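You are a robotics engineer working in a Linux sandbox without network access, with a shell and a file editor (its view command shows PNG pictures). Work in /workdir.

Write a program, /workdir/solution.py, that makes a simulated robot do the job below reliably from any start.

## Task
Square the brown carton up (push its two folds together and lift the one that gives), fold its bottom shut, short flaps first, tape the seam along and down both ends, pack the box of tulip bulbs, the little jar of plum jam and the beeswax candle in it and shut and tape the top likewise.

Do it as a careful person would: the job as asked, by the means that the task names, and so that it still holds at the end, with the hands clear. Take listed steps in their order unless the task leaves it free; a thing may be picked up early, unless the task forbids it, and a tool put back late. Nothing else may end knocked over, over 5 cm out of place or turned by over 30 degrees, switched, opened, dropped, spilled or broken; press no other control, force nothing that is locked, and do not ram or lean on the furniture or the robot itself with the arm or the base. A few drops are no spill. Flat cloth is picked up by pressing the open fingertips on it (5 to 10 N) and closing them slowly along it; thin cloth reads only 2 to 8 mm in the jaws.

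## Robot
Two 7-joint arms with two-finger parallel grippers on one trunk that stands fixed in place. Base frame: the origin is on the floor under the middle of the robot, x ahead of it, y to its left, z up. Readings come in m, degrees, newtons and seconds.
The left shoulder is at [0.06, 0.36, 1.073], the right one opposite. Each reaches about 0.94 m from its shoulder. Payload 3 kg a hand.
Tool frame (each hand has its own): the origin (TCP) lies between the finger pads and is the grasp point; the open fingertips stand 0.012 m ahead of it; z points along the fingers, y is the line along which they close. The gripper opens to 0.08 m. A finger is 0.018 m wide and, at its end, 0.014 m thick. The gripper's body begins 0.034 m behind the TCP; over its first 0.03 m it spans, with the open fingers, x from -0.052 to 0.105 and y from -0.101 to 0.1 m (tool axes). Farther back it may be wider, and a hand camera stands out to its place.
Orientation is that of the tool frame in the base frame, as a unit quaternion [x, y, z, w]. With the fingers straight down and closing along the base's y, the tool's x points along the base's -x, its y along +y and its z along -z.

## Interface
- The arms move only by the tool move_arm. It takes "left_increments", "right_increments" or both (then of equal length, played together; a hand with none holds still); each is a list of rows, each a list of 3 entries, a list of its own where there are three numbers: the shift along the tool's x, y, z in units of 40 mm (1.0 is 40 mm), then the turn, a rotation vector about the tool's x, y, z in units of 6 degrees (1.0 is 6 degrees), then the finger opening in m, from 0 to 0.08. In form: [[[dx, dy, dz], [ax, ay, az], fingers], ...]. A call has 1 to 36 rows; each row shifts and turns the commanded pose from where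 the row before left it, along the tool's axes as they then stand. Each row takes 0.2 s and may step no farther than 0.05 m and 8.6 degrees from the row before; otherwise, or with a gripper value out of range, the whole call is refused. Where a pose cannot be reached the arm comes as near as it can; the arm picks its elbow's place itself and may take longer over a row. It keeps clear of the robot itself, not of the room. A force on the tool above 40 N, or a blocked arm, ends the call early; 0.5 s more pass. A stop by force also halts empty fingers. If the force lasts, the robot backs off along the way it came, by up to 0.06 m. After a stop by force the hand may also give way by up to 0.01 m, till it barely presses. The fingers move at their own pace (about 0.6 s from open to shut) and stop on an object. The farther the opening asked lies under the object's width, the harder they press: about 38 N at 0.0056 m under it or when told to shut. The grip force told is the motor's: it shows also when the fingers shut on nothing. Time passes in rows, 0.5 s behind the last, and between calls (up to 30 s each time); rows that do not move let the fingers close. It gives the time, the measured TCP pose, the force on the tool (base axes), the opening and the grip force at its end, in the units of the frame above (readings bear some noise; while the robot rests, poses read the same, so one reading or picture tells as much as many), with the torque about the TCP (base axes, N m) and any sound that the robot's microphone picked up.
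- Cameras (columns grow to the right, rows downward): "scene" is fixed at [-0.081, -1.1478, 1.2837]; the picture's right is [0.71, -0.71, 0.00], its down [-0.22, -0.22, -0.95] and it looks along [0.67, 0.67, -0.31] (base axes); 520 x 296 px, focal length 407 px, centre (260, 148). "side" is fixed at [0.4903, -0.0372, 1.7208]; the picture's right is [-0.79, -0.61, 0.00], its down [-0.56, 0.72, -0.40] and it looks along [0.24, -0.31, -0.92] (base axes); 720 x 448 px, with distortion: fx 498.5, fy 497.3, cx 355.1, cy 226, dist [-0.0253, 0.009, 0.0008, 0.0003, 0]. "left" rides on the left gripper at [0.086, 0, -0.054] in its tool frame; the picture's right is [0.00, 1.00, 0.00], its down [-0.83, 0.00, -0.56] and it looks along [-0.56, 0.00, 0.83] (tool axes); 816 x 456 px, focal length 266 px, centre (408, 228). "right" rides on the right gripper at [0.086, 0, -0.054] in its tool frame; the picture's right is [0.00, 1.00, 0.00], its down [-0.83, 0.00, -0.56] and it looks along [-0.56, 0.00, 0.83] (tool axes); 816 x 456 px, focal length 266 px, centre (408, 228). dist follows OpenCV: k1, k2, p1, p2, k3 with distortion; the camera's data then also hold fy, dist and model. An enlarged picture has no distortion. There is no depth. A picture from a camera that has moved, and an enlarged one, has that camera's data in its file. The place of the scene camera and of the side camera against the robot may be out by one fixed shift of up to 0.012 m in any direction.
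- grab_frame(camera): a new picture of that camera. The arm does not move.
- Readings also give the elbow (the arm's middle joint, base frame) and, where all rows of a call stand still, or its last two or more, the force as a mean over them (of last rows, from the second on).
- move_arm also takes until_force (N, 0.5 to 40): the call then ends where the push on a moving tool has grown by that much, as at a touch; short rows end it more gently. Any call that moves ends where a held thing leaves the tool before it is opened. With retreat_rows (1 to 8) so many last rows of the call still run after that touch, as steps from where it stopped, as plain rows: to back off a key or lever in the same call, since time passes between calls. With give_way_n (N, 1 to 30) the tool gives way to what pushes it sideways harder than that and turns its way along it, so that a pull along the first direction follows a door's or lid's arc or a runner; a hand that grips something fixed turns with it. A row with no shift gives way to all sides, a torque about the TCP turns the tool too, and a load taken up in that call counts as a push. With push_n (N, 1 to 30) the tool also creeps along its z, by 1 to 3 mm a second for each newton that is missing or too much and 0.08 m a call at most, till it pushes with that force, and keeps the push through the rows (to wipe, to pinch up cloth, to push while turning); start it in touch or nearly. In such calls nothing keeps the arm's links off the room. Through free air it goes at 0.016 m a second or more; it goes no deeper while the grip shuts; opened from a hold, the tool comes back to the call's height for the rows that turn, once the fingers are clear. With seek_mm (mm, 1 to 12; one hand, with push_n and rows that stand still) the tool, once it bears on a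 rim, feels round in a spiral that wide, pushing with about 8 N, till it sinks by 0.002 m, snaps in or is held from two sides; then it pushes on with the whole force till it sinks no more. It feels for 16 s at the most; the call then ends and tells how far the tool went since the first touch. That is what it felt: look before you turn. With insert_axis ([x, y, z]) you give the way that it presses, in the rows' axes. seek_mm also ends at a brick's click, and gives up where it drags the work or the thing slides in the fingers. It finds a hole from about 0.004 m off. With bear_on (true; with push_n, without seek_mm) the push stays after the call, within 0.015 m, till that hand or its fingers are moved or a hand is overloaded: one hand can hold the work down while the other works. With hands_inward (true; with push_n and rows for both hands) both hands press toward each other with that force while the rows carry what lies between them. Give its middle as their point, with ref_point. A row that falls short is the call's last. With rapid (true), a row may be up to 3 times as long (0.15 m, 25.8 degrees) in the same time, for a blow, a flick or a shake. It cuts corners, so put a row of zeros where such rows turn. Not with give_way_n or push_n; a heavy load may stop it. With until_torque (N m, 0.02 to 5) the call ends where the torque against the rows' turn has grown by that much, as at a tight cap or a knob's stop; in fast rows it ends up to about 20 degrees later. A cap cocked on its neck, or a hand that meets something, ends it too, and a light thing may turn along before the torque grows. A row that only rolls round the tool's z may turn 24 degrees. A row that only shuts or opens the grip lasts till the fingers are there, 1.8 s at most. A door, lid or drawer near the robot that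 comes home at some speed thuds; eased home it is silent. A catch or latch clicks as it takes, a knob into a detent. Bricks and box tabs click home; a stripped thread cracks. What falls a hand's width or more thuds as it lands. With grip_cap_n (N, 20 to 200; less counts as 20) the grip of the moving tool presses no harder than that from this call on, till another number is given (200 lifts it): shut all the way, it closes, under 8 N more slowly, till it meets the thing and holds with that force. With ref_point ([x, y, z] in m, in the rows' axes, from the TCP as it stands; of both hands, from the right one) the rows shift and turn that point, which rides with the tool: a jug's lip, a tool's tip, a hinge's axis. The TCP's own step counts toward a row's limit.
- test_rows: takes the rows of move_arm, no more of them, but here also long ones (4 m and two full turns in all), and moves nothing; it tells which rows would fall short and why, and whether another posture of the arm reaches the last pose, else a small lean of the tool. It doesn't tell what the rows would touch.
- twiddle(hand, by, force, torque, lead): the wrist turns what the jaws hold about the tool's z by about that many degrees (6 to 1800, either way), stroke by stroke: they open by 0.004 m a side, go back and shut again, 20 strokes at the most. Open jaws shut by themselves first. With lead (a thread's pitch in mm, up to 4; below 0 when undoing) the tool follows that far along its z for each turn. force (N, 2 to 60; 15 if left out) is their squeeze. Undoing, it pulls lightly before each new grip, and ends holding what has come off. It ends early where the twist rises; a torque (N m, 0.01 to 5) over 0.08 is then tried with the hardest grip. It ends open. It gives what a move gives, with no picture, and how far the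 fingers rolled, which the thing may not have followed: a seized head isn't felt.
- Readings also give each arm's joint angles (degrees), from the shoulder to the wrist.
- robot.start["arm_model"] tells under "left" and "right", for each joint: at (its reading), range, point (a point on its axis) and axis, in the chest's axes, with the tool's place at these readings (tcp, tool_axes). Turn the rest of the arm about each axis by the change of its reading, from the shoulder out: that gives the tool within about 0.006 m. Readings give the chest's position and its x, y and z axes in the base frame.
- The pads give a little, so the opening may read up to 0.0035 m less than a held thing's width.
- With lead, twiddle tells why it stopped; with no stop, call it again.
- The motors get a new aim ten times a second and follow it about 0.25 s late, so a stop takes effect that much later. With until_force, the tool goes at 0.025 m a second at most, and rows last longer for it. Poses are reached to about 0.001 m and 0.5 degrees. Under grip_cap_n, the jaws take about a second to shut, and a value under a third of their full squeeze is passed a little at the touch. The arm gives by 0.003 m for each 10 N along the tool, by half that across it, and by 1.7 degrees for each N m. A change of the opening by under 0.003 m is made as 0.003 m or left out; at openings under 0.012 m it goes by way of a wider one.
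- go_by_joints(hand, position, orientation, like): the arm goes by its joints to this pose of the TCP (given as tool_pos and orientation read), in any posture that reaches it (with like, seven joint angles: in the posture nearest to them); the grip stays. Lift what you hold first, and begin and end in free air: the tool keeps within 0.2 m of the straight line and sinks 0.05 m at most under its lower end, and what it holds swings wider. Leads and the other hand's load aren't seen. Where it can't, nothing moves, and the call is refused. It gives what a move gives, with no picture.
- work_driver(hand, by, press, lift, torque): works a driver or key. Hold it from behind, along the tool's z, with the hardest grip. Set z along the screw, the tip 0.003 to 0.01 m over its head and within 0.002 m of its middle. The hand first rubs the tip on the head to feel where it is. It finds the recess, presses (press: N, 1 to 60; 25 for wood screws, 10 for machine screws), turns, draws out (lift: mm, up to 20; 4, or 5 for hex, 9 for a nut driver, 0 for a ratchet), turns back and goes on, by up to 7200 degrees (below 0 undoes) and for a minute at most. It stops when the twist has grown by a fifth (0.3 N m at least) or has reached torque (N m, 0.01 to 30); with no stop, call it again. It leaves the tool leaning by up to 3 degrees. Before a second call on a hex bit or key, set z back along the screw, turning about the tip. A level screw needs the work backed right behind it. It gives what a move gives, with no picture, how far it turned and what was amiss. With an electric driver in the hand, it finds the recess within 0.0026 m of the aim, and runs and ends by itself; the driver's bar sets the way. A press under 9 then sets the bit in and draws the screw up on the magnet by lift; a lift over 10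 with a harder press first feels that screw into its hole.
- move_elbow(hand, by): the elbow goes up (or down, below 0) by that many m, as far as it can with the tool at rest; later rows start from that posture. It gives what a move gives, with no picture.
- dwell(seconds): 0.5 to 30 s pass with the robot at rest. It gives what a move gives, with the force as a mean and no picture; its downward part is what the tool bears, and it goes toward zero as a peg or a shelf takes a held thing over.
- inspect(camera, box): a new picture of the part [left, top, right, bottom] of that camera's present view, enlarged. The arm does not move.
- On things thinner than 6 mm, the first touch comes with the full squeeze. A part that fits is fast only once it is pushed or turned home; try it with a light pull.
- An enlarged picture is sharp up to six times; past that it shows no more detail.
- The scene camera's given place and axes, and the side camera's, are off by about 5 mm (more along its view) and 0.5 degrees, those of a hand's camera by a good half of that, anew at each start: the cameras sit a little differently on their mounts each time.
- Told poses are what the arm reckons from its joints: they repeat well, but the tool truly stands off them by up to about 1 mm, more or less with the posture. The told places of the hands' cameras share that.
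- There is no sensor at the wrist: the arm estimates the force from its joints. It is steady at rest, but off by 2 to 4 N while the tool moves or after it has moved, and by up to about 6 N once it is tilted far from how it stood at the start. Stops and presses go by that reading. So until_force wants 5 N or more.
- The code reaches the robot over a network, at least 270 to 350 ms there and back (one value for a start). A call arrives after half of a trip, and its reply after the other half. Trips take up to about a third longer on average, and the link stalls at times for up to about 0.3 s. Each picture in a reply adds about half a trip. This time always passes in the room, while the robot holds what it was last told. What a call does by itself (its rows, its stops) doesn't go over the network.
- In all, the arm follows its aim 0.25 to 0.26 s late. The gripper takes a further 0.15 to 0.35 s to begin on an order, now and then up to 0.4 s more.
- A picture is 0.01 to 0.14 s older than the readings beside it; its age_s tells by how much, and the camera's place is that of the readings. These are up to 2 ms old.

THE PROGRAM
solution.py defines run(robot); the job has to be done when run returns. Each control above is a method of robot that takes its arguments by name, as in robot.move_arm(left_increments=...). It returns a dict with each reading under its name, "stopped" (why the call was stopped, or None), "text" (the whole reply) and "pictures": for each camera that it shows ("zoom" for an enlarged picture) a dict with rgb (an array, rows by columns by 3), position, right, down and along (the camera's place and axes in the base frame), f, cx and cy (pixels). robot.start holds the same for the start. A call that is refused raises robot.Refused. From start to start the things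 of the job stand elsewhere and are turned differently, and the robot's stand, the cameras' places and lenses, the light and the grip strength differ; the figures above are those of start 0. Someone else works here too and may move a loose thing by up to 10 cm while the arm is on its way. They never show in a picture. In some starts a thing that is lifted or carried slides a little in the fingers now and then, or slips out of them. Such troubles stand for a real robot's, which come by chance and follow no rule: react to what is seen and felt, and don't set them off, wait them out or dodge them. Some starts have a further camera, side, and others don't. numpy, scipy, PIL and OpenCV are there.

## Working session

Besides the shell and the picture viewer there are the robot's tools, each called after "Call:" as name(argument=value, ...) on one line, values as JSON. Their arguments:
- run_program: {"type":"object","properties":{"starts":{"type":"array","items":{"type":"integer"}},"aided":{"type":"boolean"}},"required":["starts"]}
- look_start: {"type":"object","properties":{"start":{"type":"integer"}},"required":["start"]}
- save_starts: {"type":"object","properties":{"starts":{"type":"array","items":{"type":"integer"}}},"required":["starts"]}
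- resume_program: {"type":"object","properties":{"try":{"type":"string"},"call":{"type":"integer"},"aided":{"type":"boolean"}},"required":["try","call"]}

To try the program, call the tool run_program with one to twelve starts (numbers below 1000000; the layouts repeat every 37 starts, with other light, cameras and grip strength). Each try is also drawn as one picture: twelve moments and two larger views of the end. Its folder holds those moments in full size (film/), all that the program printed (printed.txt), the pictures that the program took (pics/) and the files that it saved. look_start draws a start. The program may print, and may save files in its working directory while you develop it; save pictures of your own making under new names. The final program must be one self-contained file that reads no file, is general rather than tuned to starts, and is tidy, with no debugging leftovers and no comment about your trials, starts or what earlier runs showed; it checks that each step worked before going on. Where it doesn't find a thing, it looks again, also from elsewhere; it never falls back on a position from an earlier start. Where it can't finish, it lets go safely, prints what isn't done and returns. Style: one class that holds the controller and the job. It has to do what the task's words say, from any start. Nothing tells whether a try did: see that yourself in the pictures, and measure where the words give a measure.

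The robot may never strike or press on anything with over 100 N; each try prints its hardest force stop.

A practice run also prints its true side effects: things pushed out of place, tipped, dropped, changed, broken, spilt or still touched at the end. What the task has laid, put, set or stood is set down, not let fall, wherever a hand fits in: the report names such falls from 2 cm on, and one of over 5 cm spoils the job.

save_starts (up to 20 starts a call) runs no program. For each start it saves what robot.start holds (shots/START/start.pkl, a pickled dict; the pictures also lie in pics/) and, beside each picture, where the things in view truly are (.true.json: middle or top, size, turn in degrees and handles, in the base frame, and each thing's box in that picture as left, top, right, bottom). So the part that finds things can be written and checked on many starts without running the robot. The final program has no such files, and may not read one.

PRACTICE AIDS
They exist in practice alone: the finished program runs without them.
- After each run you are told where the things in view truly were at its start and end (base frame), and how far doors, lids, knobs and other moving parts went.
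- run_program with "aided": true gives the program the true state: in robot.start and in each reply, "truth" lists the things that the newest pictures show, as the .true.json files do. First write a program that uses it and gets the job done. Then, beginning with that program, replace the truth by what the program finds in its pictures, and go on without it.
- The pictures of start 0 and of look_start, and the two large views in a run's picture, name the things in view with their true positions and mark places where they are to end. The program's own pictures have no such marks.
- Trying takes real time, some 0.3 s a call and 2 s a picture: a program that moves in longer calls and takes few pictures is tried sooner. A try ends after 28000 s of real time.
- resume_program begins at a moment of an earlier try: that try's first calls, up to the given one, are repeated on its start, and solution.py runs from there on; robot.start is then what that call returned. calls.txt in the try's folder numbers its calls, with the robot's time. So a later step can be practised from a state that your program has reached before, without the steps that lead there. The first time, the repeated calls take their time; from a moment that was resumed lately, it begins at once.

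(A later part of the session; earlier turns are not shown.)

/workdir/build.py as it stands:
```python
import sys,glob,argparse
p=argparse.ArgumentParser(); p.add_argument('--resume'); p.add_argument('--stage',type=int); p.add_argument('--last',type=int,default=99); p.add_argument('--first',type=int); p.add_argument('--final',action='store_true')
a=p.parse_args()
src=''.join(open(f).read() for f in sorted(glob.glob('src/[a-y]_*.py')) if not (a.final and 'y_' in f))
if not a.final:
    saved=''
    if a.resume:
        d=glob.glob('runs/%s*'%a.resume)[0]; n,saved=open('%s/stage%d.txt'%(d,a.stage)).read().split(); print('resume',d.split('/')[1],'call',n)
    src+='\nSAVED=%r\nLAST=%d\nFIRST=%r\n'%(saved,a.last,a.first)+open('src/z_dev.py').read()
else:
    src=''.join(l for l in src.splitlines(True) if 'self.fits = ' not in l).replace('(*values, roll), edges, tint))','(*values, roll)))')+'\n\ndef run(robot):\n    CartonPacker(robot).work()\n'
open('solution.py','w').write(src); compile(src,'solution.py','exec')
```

Call:
run_program(starts=[112,122,121], aided=true)

```text
start 112: the program ran to its end; ended at 1154 s after 442 calls; force stops 0; side effects: none; picture: runs/107_start112/film.png
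truly, at the start (base frame, m): brown carton middle [0.708, -0.217, 0.772], turned -102.0 degrees; box of tulip bulbs middle [0.594, -0.022, 0.791], turned 125.0 degrees; brown carton inside top [0.667, -0.208, 0.843], turned -102.0 degrees; little jar of plum jam middle [0.716, -0.522, 0.804], turned -94.0 degrees; beeswax candle middle [0.737, -0.052, 0.797], turned -83.0 degrees; brown carton back bottom flap middle [0.597, -0.336, 0.781], turned to 0.0 degrees (shut 90.0, open 0.0); brown carton back wall middle [0.679, -0.353, 0.781], turned to 178.0 degrees (shut 90.0, open 0.0); brown carton front bottom flap middle [0.626, -0.199, 0.772], turned to 0.0 degrees (shut 90.0, open 0.0); brown carton left bottom flap middle [0.636, -0.171, 0.778], turned to 0.0 degrees (shut 90.0, open 0.0); brown carton back top flap middle [0.761, -0.371, 0.781], turned to 0.0 degrees (shut 90.0, open 0.0); brown carton left wall middle [0.714, -0.187, 0.778], turned to 2.0 degrees (shut 90.0, open 0.0)
truly, at the end (base frame, m): brown carton middle [0.616, -0.204, 0.82], turned 162.0 degrees; box of tulip bulbs middle [0.682, -0.147, 0.798], turned 102.0 degrees; brown carton inside top [0.638, -0.136, 0.778], turned 162.0 degrees; little jar of plum jam middle [0.589, -0.088, 0.811], turned 44.0 degrees; beeswax candle middle [0.586, -0.149, 0.804], turned -78.0 degrees; brown carton front top flap middle [0.627, -0.17, 0.868], turned to 90.2 degrees (shut 90.0, open 0.0); brown carton left top flap middle [0.697, -0.156, 0.864], turned to 89.9 degrees (shut 90.0, open 0.0); brown carton right top flap middle [0.572, -0.113, 0.864], turned to 89.9 degrees (shut 90.0, open 0.0)
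truly, parts that move: brown carton back bottom flap turns from 90 (shut) to 0 (open) degrees: 0 at the start, -3.6 to 90.3 on the way, 90 at the end; brown carton back wall turns from 90 (shut) to 0 (open) degrees: 178 at the start, 45 to 178 on the way, 92.7 at the end; brown carton front bottom flap turns from 90 (shut) to 0 (open) degrees: 0 at the start, 0 to 90.4 on the way, 90 at the end; brown carton left bottom flap turns from 90 (shut) to 0 (open) degrees: 0 at the start, 0 to 129.2 on the way, 89.7 at the end; brown carton back top flap turns from 90 (shut) to 0 (open) degrees: 0 at the start, -111.2 to 90.3 on the way, 90.2 at the end; brown carton left wall turns from 90 (shut) to 0 (open) degrees: 2 at the start, 2 to 135 on the way, 87.3 at the end; brown carton left top flap turns from 90 (shut) to 0 (open) degrees: 0 at the start, -118.7 to 104.3 on the way, 89.9 at the end; brown carton right bottom flap turns from 90 (shut) to 0 (open) degrees: -0 at the start, -0 to 136.2 on the way, 89.7 at the end
Trying to tape the top: stopped in row 5 (right hand): the held thing left the tool; the commanded pose is now the measured one

start 122: the program ran to its end; ended at 1091 s after 414 calls; force stops 0; side effects: none; picture: runs/107_start122/film.png
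truly, at the start (base frame, m): brown carton middle [0.708, -0.273, 0.772], turned -93.0 degrees; box of tulip bulbs middle [0.635, -0.053, 0.791], turned -28.0 degrees; brown carton inside top [0.666, -0.271, 0.843], turned -93.0 degrees; little jar of plum jam middle [0.72, -0.545, 0.804], turned -97.0 degrees; beeswax candle middle [0.732, -0.015, 0.797], turned -87.0 degrees; brown carton back bottom flap middle [0.616, -0.408, 0.781], turned to 0.0 degrees (shut 90.0, open 0.0); brown carton right bottom flap middle [0.619, -0.438, 0.774], turned to -0.0 degrees (shut 90.0, open 0.0); brown carton front bottom flap middle [0.625, -0.268, 0.772], turned to 0.0 degrees (shut 90.0, open 0.0); brown carton left bottom flap middle [0.63, -0.238, 0.778], turned to 0.0 degrees (shut 90.0, open 0.0); brown carton back wall middle [0.7, -0.413, 0.781], turned to 178.0 degrees (shut 90.0, open 0.0); brown carton left wall middle [0.71, -0.243, 0.778], turned to 2.0 degrees (shut 90.0, open 0.0)
truly, at the end (base frame, m): brown carton middle [0.619, -0.203, 0.82], turned 163.0 degrees; box of tulip bulbs middle [0.681, -0.142, 0.798], turned -79.0 degrees; brown carton inside top [0.639, -0.135, 0.778], turned 163.0 degrees; little jar of plum jam middle [0.589, -0.089, 0.811], turned 13.0 degrees; beeswax candle middle [0.586, -0.152, 0.804], turned 158.0 degrees; brown carton front top flap middle [0.629, -0.169, 0.868], turned to 90.2 degrees (shut 90.0, open 0.0); teal tape gun middle [0.714, -0.668, 0.799], turned -3.0 degrees; brown carton left top flap middle [0.7, -0.154, 0.864], turned to 89.9 degrees (shut 90.0, open 0.0); brown carton right top flap middle [0.574, -0.113, 0.864], turned to 89.9 degrees (shut 90.0, open 0.0)
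truly, parts that move: brown carton back bottom flap turns from 90 (shut) to 0 (open) degrees: 0 at the start, -4.1 to 90.3 on the way, 90 at the end; brown carton right bottom flap turns from 90 (shut) to 0 (open) degrees: -0 at the start, -0 to 131.8 on the way, 89.7 at the end; brown carton front bottom flap turns from 90 (shut) to 0 (open) degrees: 0 at the start, -0.1 to 90.5 on the way, 90 at the end; brown carton left bottom flap turns from 90 (shut) to 0 (open) degrees: 0 at the start, 0 to 131.9 on the way, 89.7 at the end; brown carton back wall turns from 90 (shut) to 0 (open) degrees: 178 at the start, 45 to 178 on the way, 92.5 at the end; brown carton left wall turns from 90 (shut) to 0 (open) degrees: 2 at the start, 2 to 135 on the way, 87.5 at the end; brown carton back top flap turns from 90 (shut) to 0 (open) degrees: 0 at the start, -110.5 to 90.3 on the way, 90.3 at the end; brown carton left top flap turns from 90 (shut) to 0 (open) degrees: 0 at the start, -108 to 101.7 on the way, 89.9 at the end

start 121: the program ran to its end; ended at 1039 s after 403 calls; force stops 0; side effects: none; picture: runs/107_start121/film.png
truly, at the start (base frame, m): brown carton middle [0.728, -0.247, 0.772], turned -77.0 degrees; box of tulip bulbs middle [0.627, -0.031, 0.791], turned -49.0 degrees; brown carton inside top [0.687, -0.257, 0.843], turned -77.0 degrees; little jar of plum jam middle [0.653, -0.547, 0.804], turned -86.0 degrees; beeswax candle middle [0.737, -0.074, 0.797], turned -105.0 degrees; brown carton front bottom flap middle [0.646, -0.266, 0.772], turned to 0.0 degrees (shut 90.0, open 0.0); brown carton left bottom flap middle [0.643, -0.236, 0.778], turned to 0.0 degrees (shut 90.0, open 0.0); brown carton back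 bottom flap middle [0.678, -0.403, 0.781], turned to 0.0 degrees (shut 90.0, open 0.0); brown carton left wall middle [0.721, -0.218, 0.778], turned to 2.0 degrees (shut 90.0, open 0.0); brown carton right bottom flap middle [0.689, -0.431, 0.774], turned to -0.0 degrees (shut 90.0, open 0.0); brown carton left top flap middle [0.799, -0.2, 0.778], turned to 0.0 degrees (shut 90.0, open 0.0); brown carton front top flap middle [0.81, -0.228, 0.772], turned to 0.0 degrees (shut 90.0, open 0.0); brown carton back wall middle [0.76, -0.384, 0.781], turned to 178.0 degrees (shut 90.0, open 0.0)
truly, at the end (base frame, m): brown carton middle [0.617, -0.196, 0.82], turned 164.0 degrees; box of tulip bulbs middle [0.68, -0.135, 0.798], turned -78.0 degrees; brown carton inside top [0.637, -0.127, 0.778], turned 164.0 degrees; little jar of plum jam middle [0.587, -0.081, 0.811], turned 83.0 degrees; beeswax candle middle [0.584, -0.144, 0.804], turned -157.0 degrees; brown carton front top flap middle [0.627, -0.162, 0.868], turned to 90.2 degrees (shut 90.0, open 0.0); teal tape gun middle [0.761, -0.656, 0.799], turned -1.0 degrees; brown carton left top flap middle [0.697, -0.146, 0.864], turned to 89.9 degrees (shut 90.0, open 0.0); brown carton right top flap middle [0.571, -0.107, 0.864], turned to 89.9 degrees (shut 90.0, open 0.0)
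truly, parts that move: brown carton front bottom flap turns from 90 (shut) to 0 (open) degrees: 0 at the start, -0.1 to 90.5 on the way, 90 at the end; brown carton left bottom flap turns from 90 (shut) to 0 (open) degrees: 0 at the start, 0 to 130.3 on the way, 89.7 at the end; brown carton back bottom flap turns from 90 (shut) to 0 (open) degrees: 0 at the start, -4.2 to 90.3 on the way, 90 at the end; brown carton left wall turns from 90 (shut) to 0 (open) degrees: 2 at the start, 2 to 135 on the way, 87.8 at the end; brown carton right bottom flap turns from 90 (shut) to 0 (open) degrees: -0 at the start, -0 to 133.5 on the way, 89.7 at the end; brown carton left top flap turns from 90 (shut) to 0 (open) degrees: 0 at the start, -111 to 104.2 on the way, 89.9 at the end; brown carton front top flap turns from 90 (shut) to 0 (open) degrees: 0 at the start, -112.5 to 90.4 on the way, 90.2 at the end; brown carton back wall turns from 90 (shut) to 0 (open) degrees: 178 at the start, 45 to 178 on the way, 92.2 at the end
```

```bash
cd /workdir; ./fl 107_start112 6 1 200; sed -n '/FAILED/,$p' runs/107_start112/log.txt | grep -E "SEE tape|===|FAILED" | cut -c1-150; cat tapepics.py; python3 tapepics.py tmp/v.png '105*'
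```

```text
== runs/107_start112 === end 441 G:G34
SEE carton True best1 q0.48 L3975 (644 -115) -3.0 w93 [87 36 88 42] ERR(0.8 -0.1) -0.2 w0.8 [-1 0 -1 -1] cpu0.7
=== stage 16 tape the top call 330 real 910
#331 t854 travel>swing |L p(652 21 975) F(-1 -4 -3) g50.0 |R p(637 -253 976) F(1 5 -1) g49.8
#332 t856 put_straight>carry |L p(649 -15 836) F(-1 -5 -3) g50.0 |R p(638 -213 836) F(1 4 -0) g49.8
#333 t858 put_straight>carry |L p(650 -28 836) F(-1 6 -1) g50.2 |R p(640 -203 836) F(-0 -3 1) g49.8
#334 t860 put_straight>carry |L p(650 -28 846) F(0 4 -6) g50.2 |R p(641 -203 847) F(-0 -5 -3) g49.8
JUMP box of tulip bulbs [0.694, -0.116, 0.809] 116.0 [0.681, -0.148, 0.809] 101.0 1
FAILED (see printed) [36.0, 34.6, 8.2, 100.9, -17.1, 34.7, 37.9] [-43.5, 47.0, 20.8, 87.0, -17.6, 32.2, -5.5]
SEE tape gun (785 -685) 347.3 tip0 e0.53 t0.51 ERR(2.6 -2.2) 0.3 tilt0 z29 cpu14.3
SEE tape gun (785 -684) 346.9 tip0 e0.54 t0.79 ERR(3.0 -0.6) -0.1 tilt0 z29 cpu5.0
SEE tape gun (785 -683) 346.4 tip0 e0.47 t0.77 ERR(2.8 -0.4) -0.6 tilt0 z29 cpu5.8
SEE tape gun (777 -682) -12.6 tip0 e0.55 t0.77 ERR(0.9 -0.8) -0.6 tilt0 z29 cpu4.7
SEE tape [0.69 0.76 0.69 0.82] 
=== stage 17 put the tape gun back call 441 real 1310
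=== end 441
import sys,glob,re,json
from PIL import Image
# the program's own close looks at the two ends after each taping
rows=[]
for d in sorted(sum([glob.glob('runs/'+p) for p in sys.argv[2:]],[])):
    P=sorted(glob.glob(d+'/pics/*_right.json'),key=lambda f:int(f.split('/')[-1].split('_')[0])); got=[]
    for f in P:
        c=json.load(open(f)); p=c['position']
        if abs(abs(p[0]-0.633)-0.215)<0.03 and abs(p[1]+0.135)<0.12 and abs(c['along'][2]+0.83)<0.02 and (abs(p[2]-1.091)<0.008 or abs(p[2]-1.022)<0.008): got.append(f[:-5]+'.png')
    print(d,len(got)); rows.append(got)
W,H=330,260
im=Image.new('RGB',(W*4,H*len(rows)))
for r,got in enumerate(rows):
    for k,f in enumerate(got[-4:]): im.paste(Image.open(f).crop((243,30,573,290)),(k*W,r*H))
im.save(sys.argv[1])
runs/105_start112 0
runs/105_start113 4
runs/105_start114 4
runs/105_start115 4
runs/105_start116 4
runs/105_start117 4
runs/105_start118 4
runs/105_start119 4
runs/105_start120 4
runs/105_start121 4
runs/105_start122 0
runs/105_start123 4
```

View /workdir/tmp/v.png

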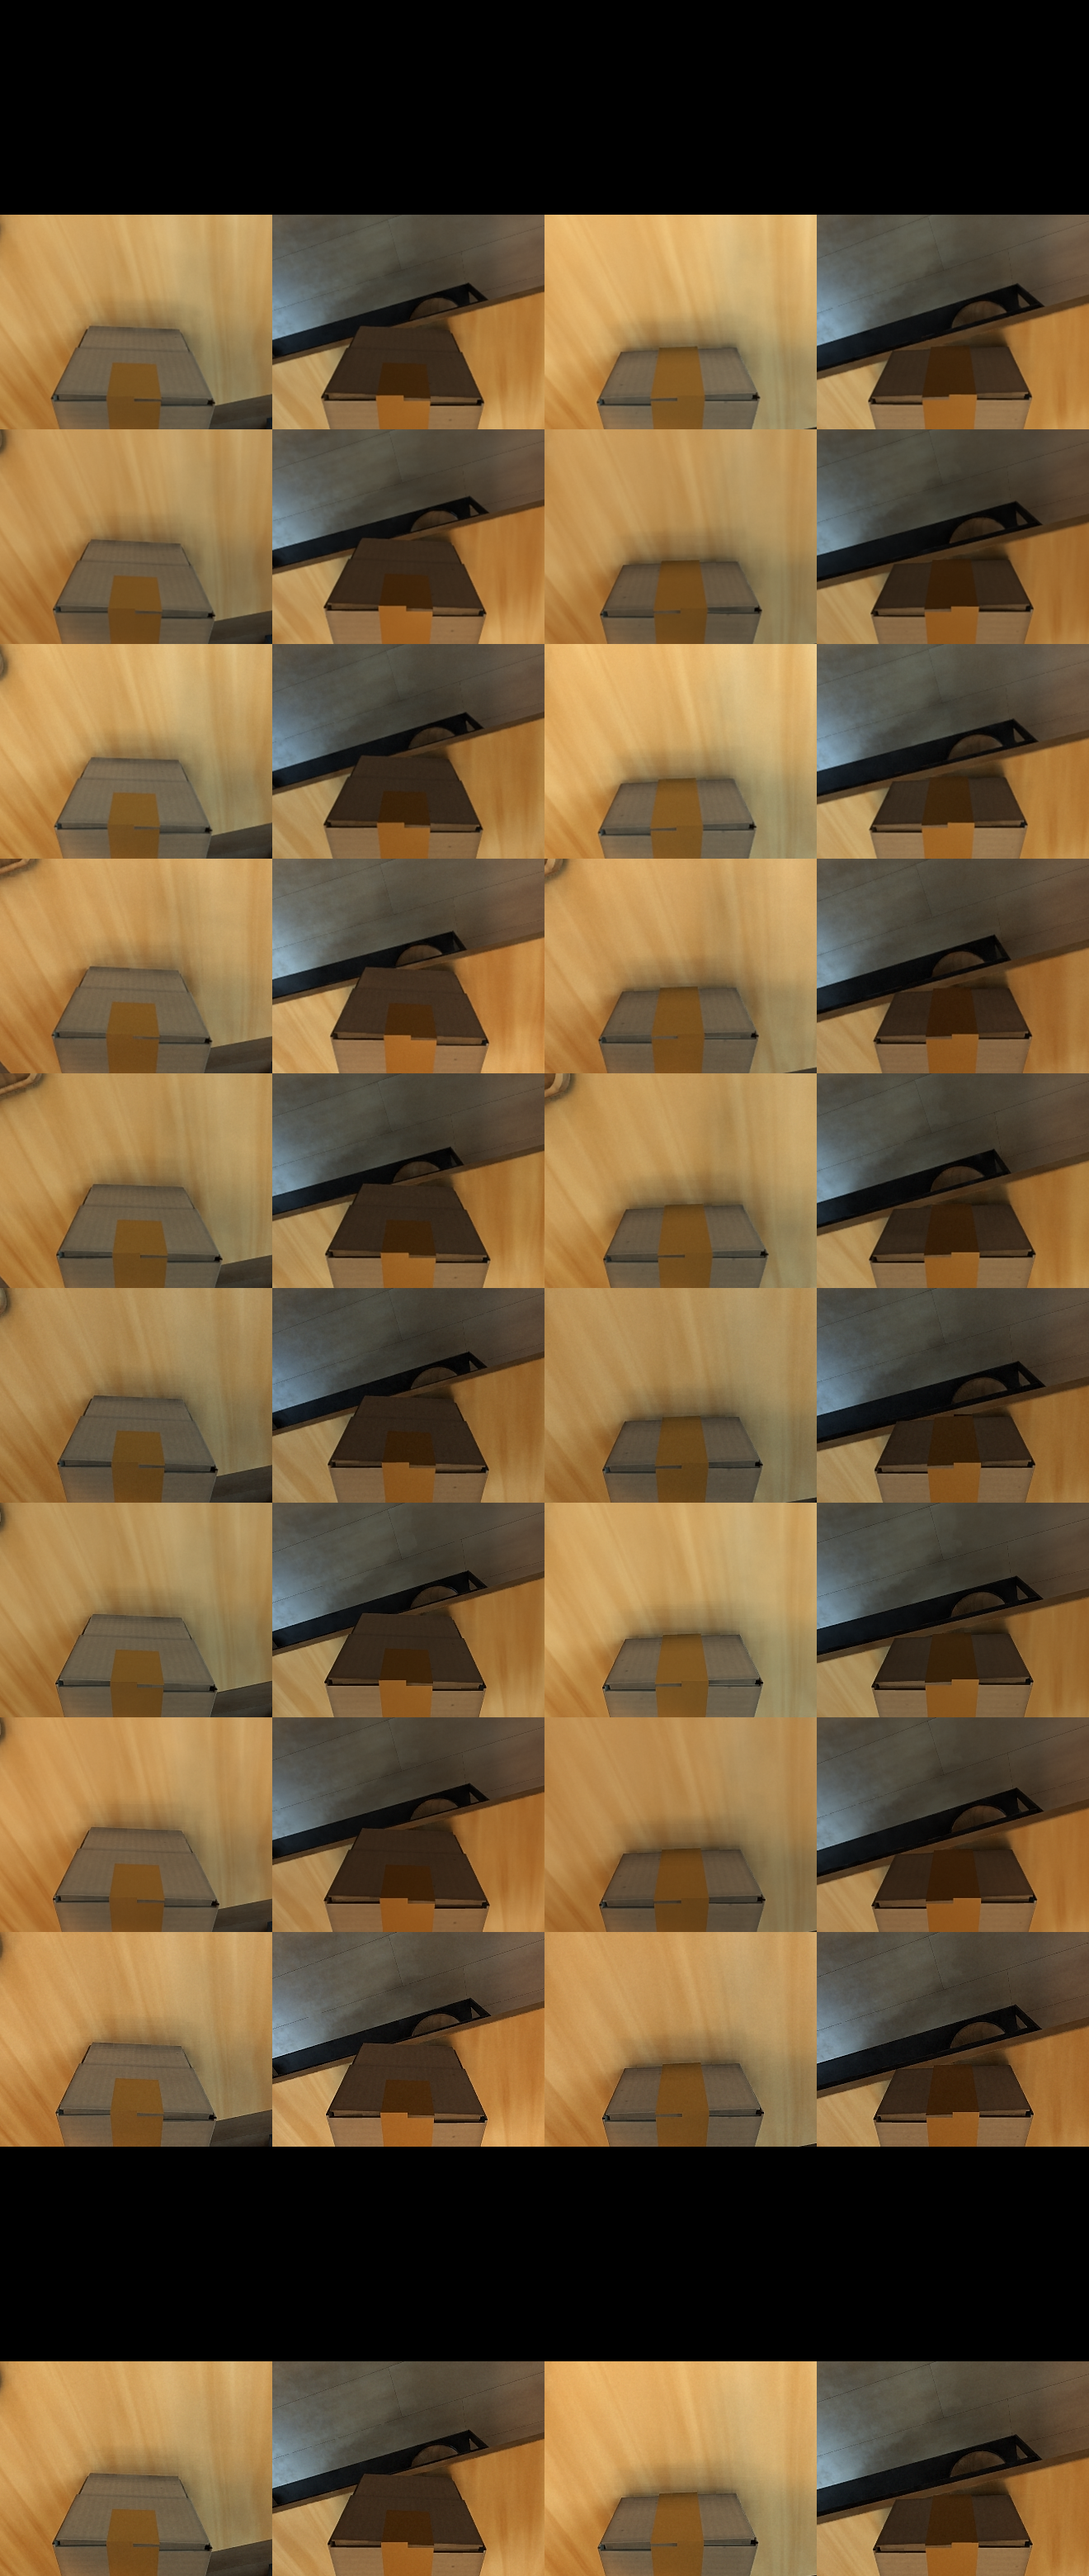

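```bash
cd /workdir; python3 build.py --final; cp solution.py tmp/final_3.py; cp -r src tmp/src_108; python3 -m pyflakes solution.py 2>&1 | head; wc solution.py
```

```text
python3.13: No module named pyflakes
 1644 11158 92728 solution.py
```

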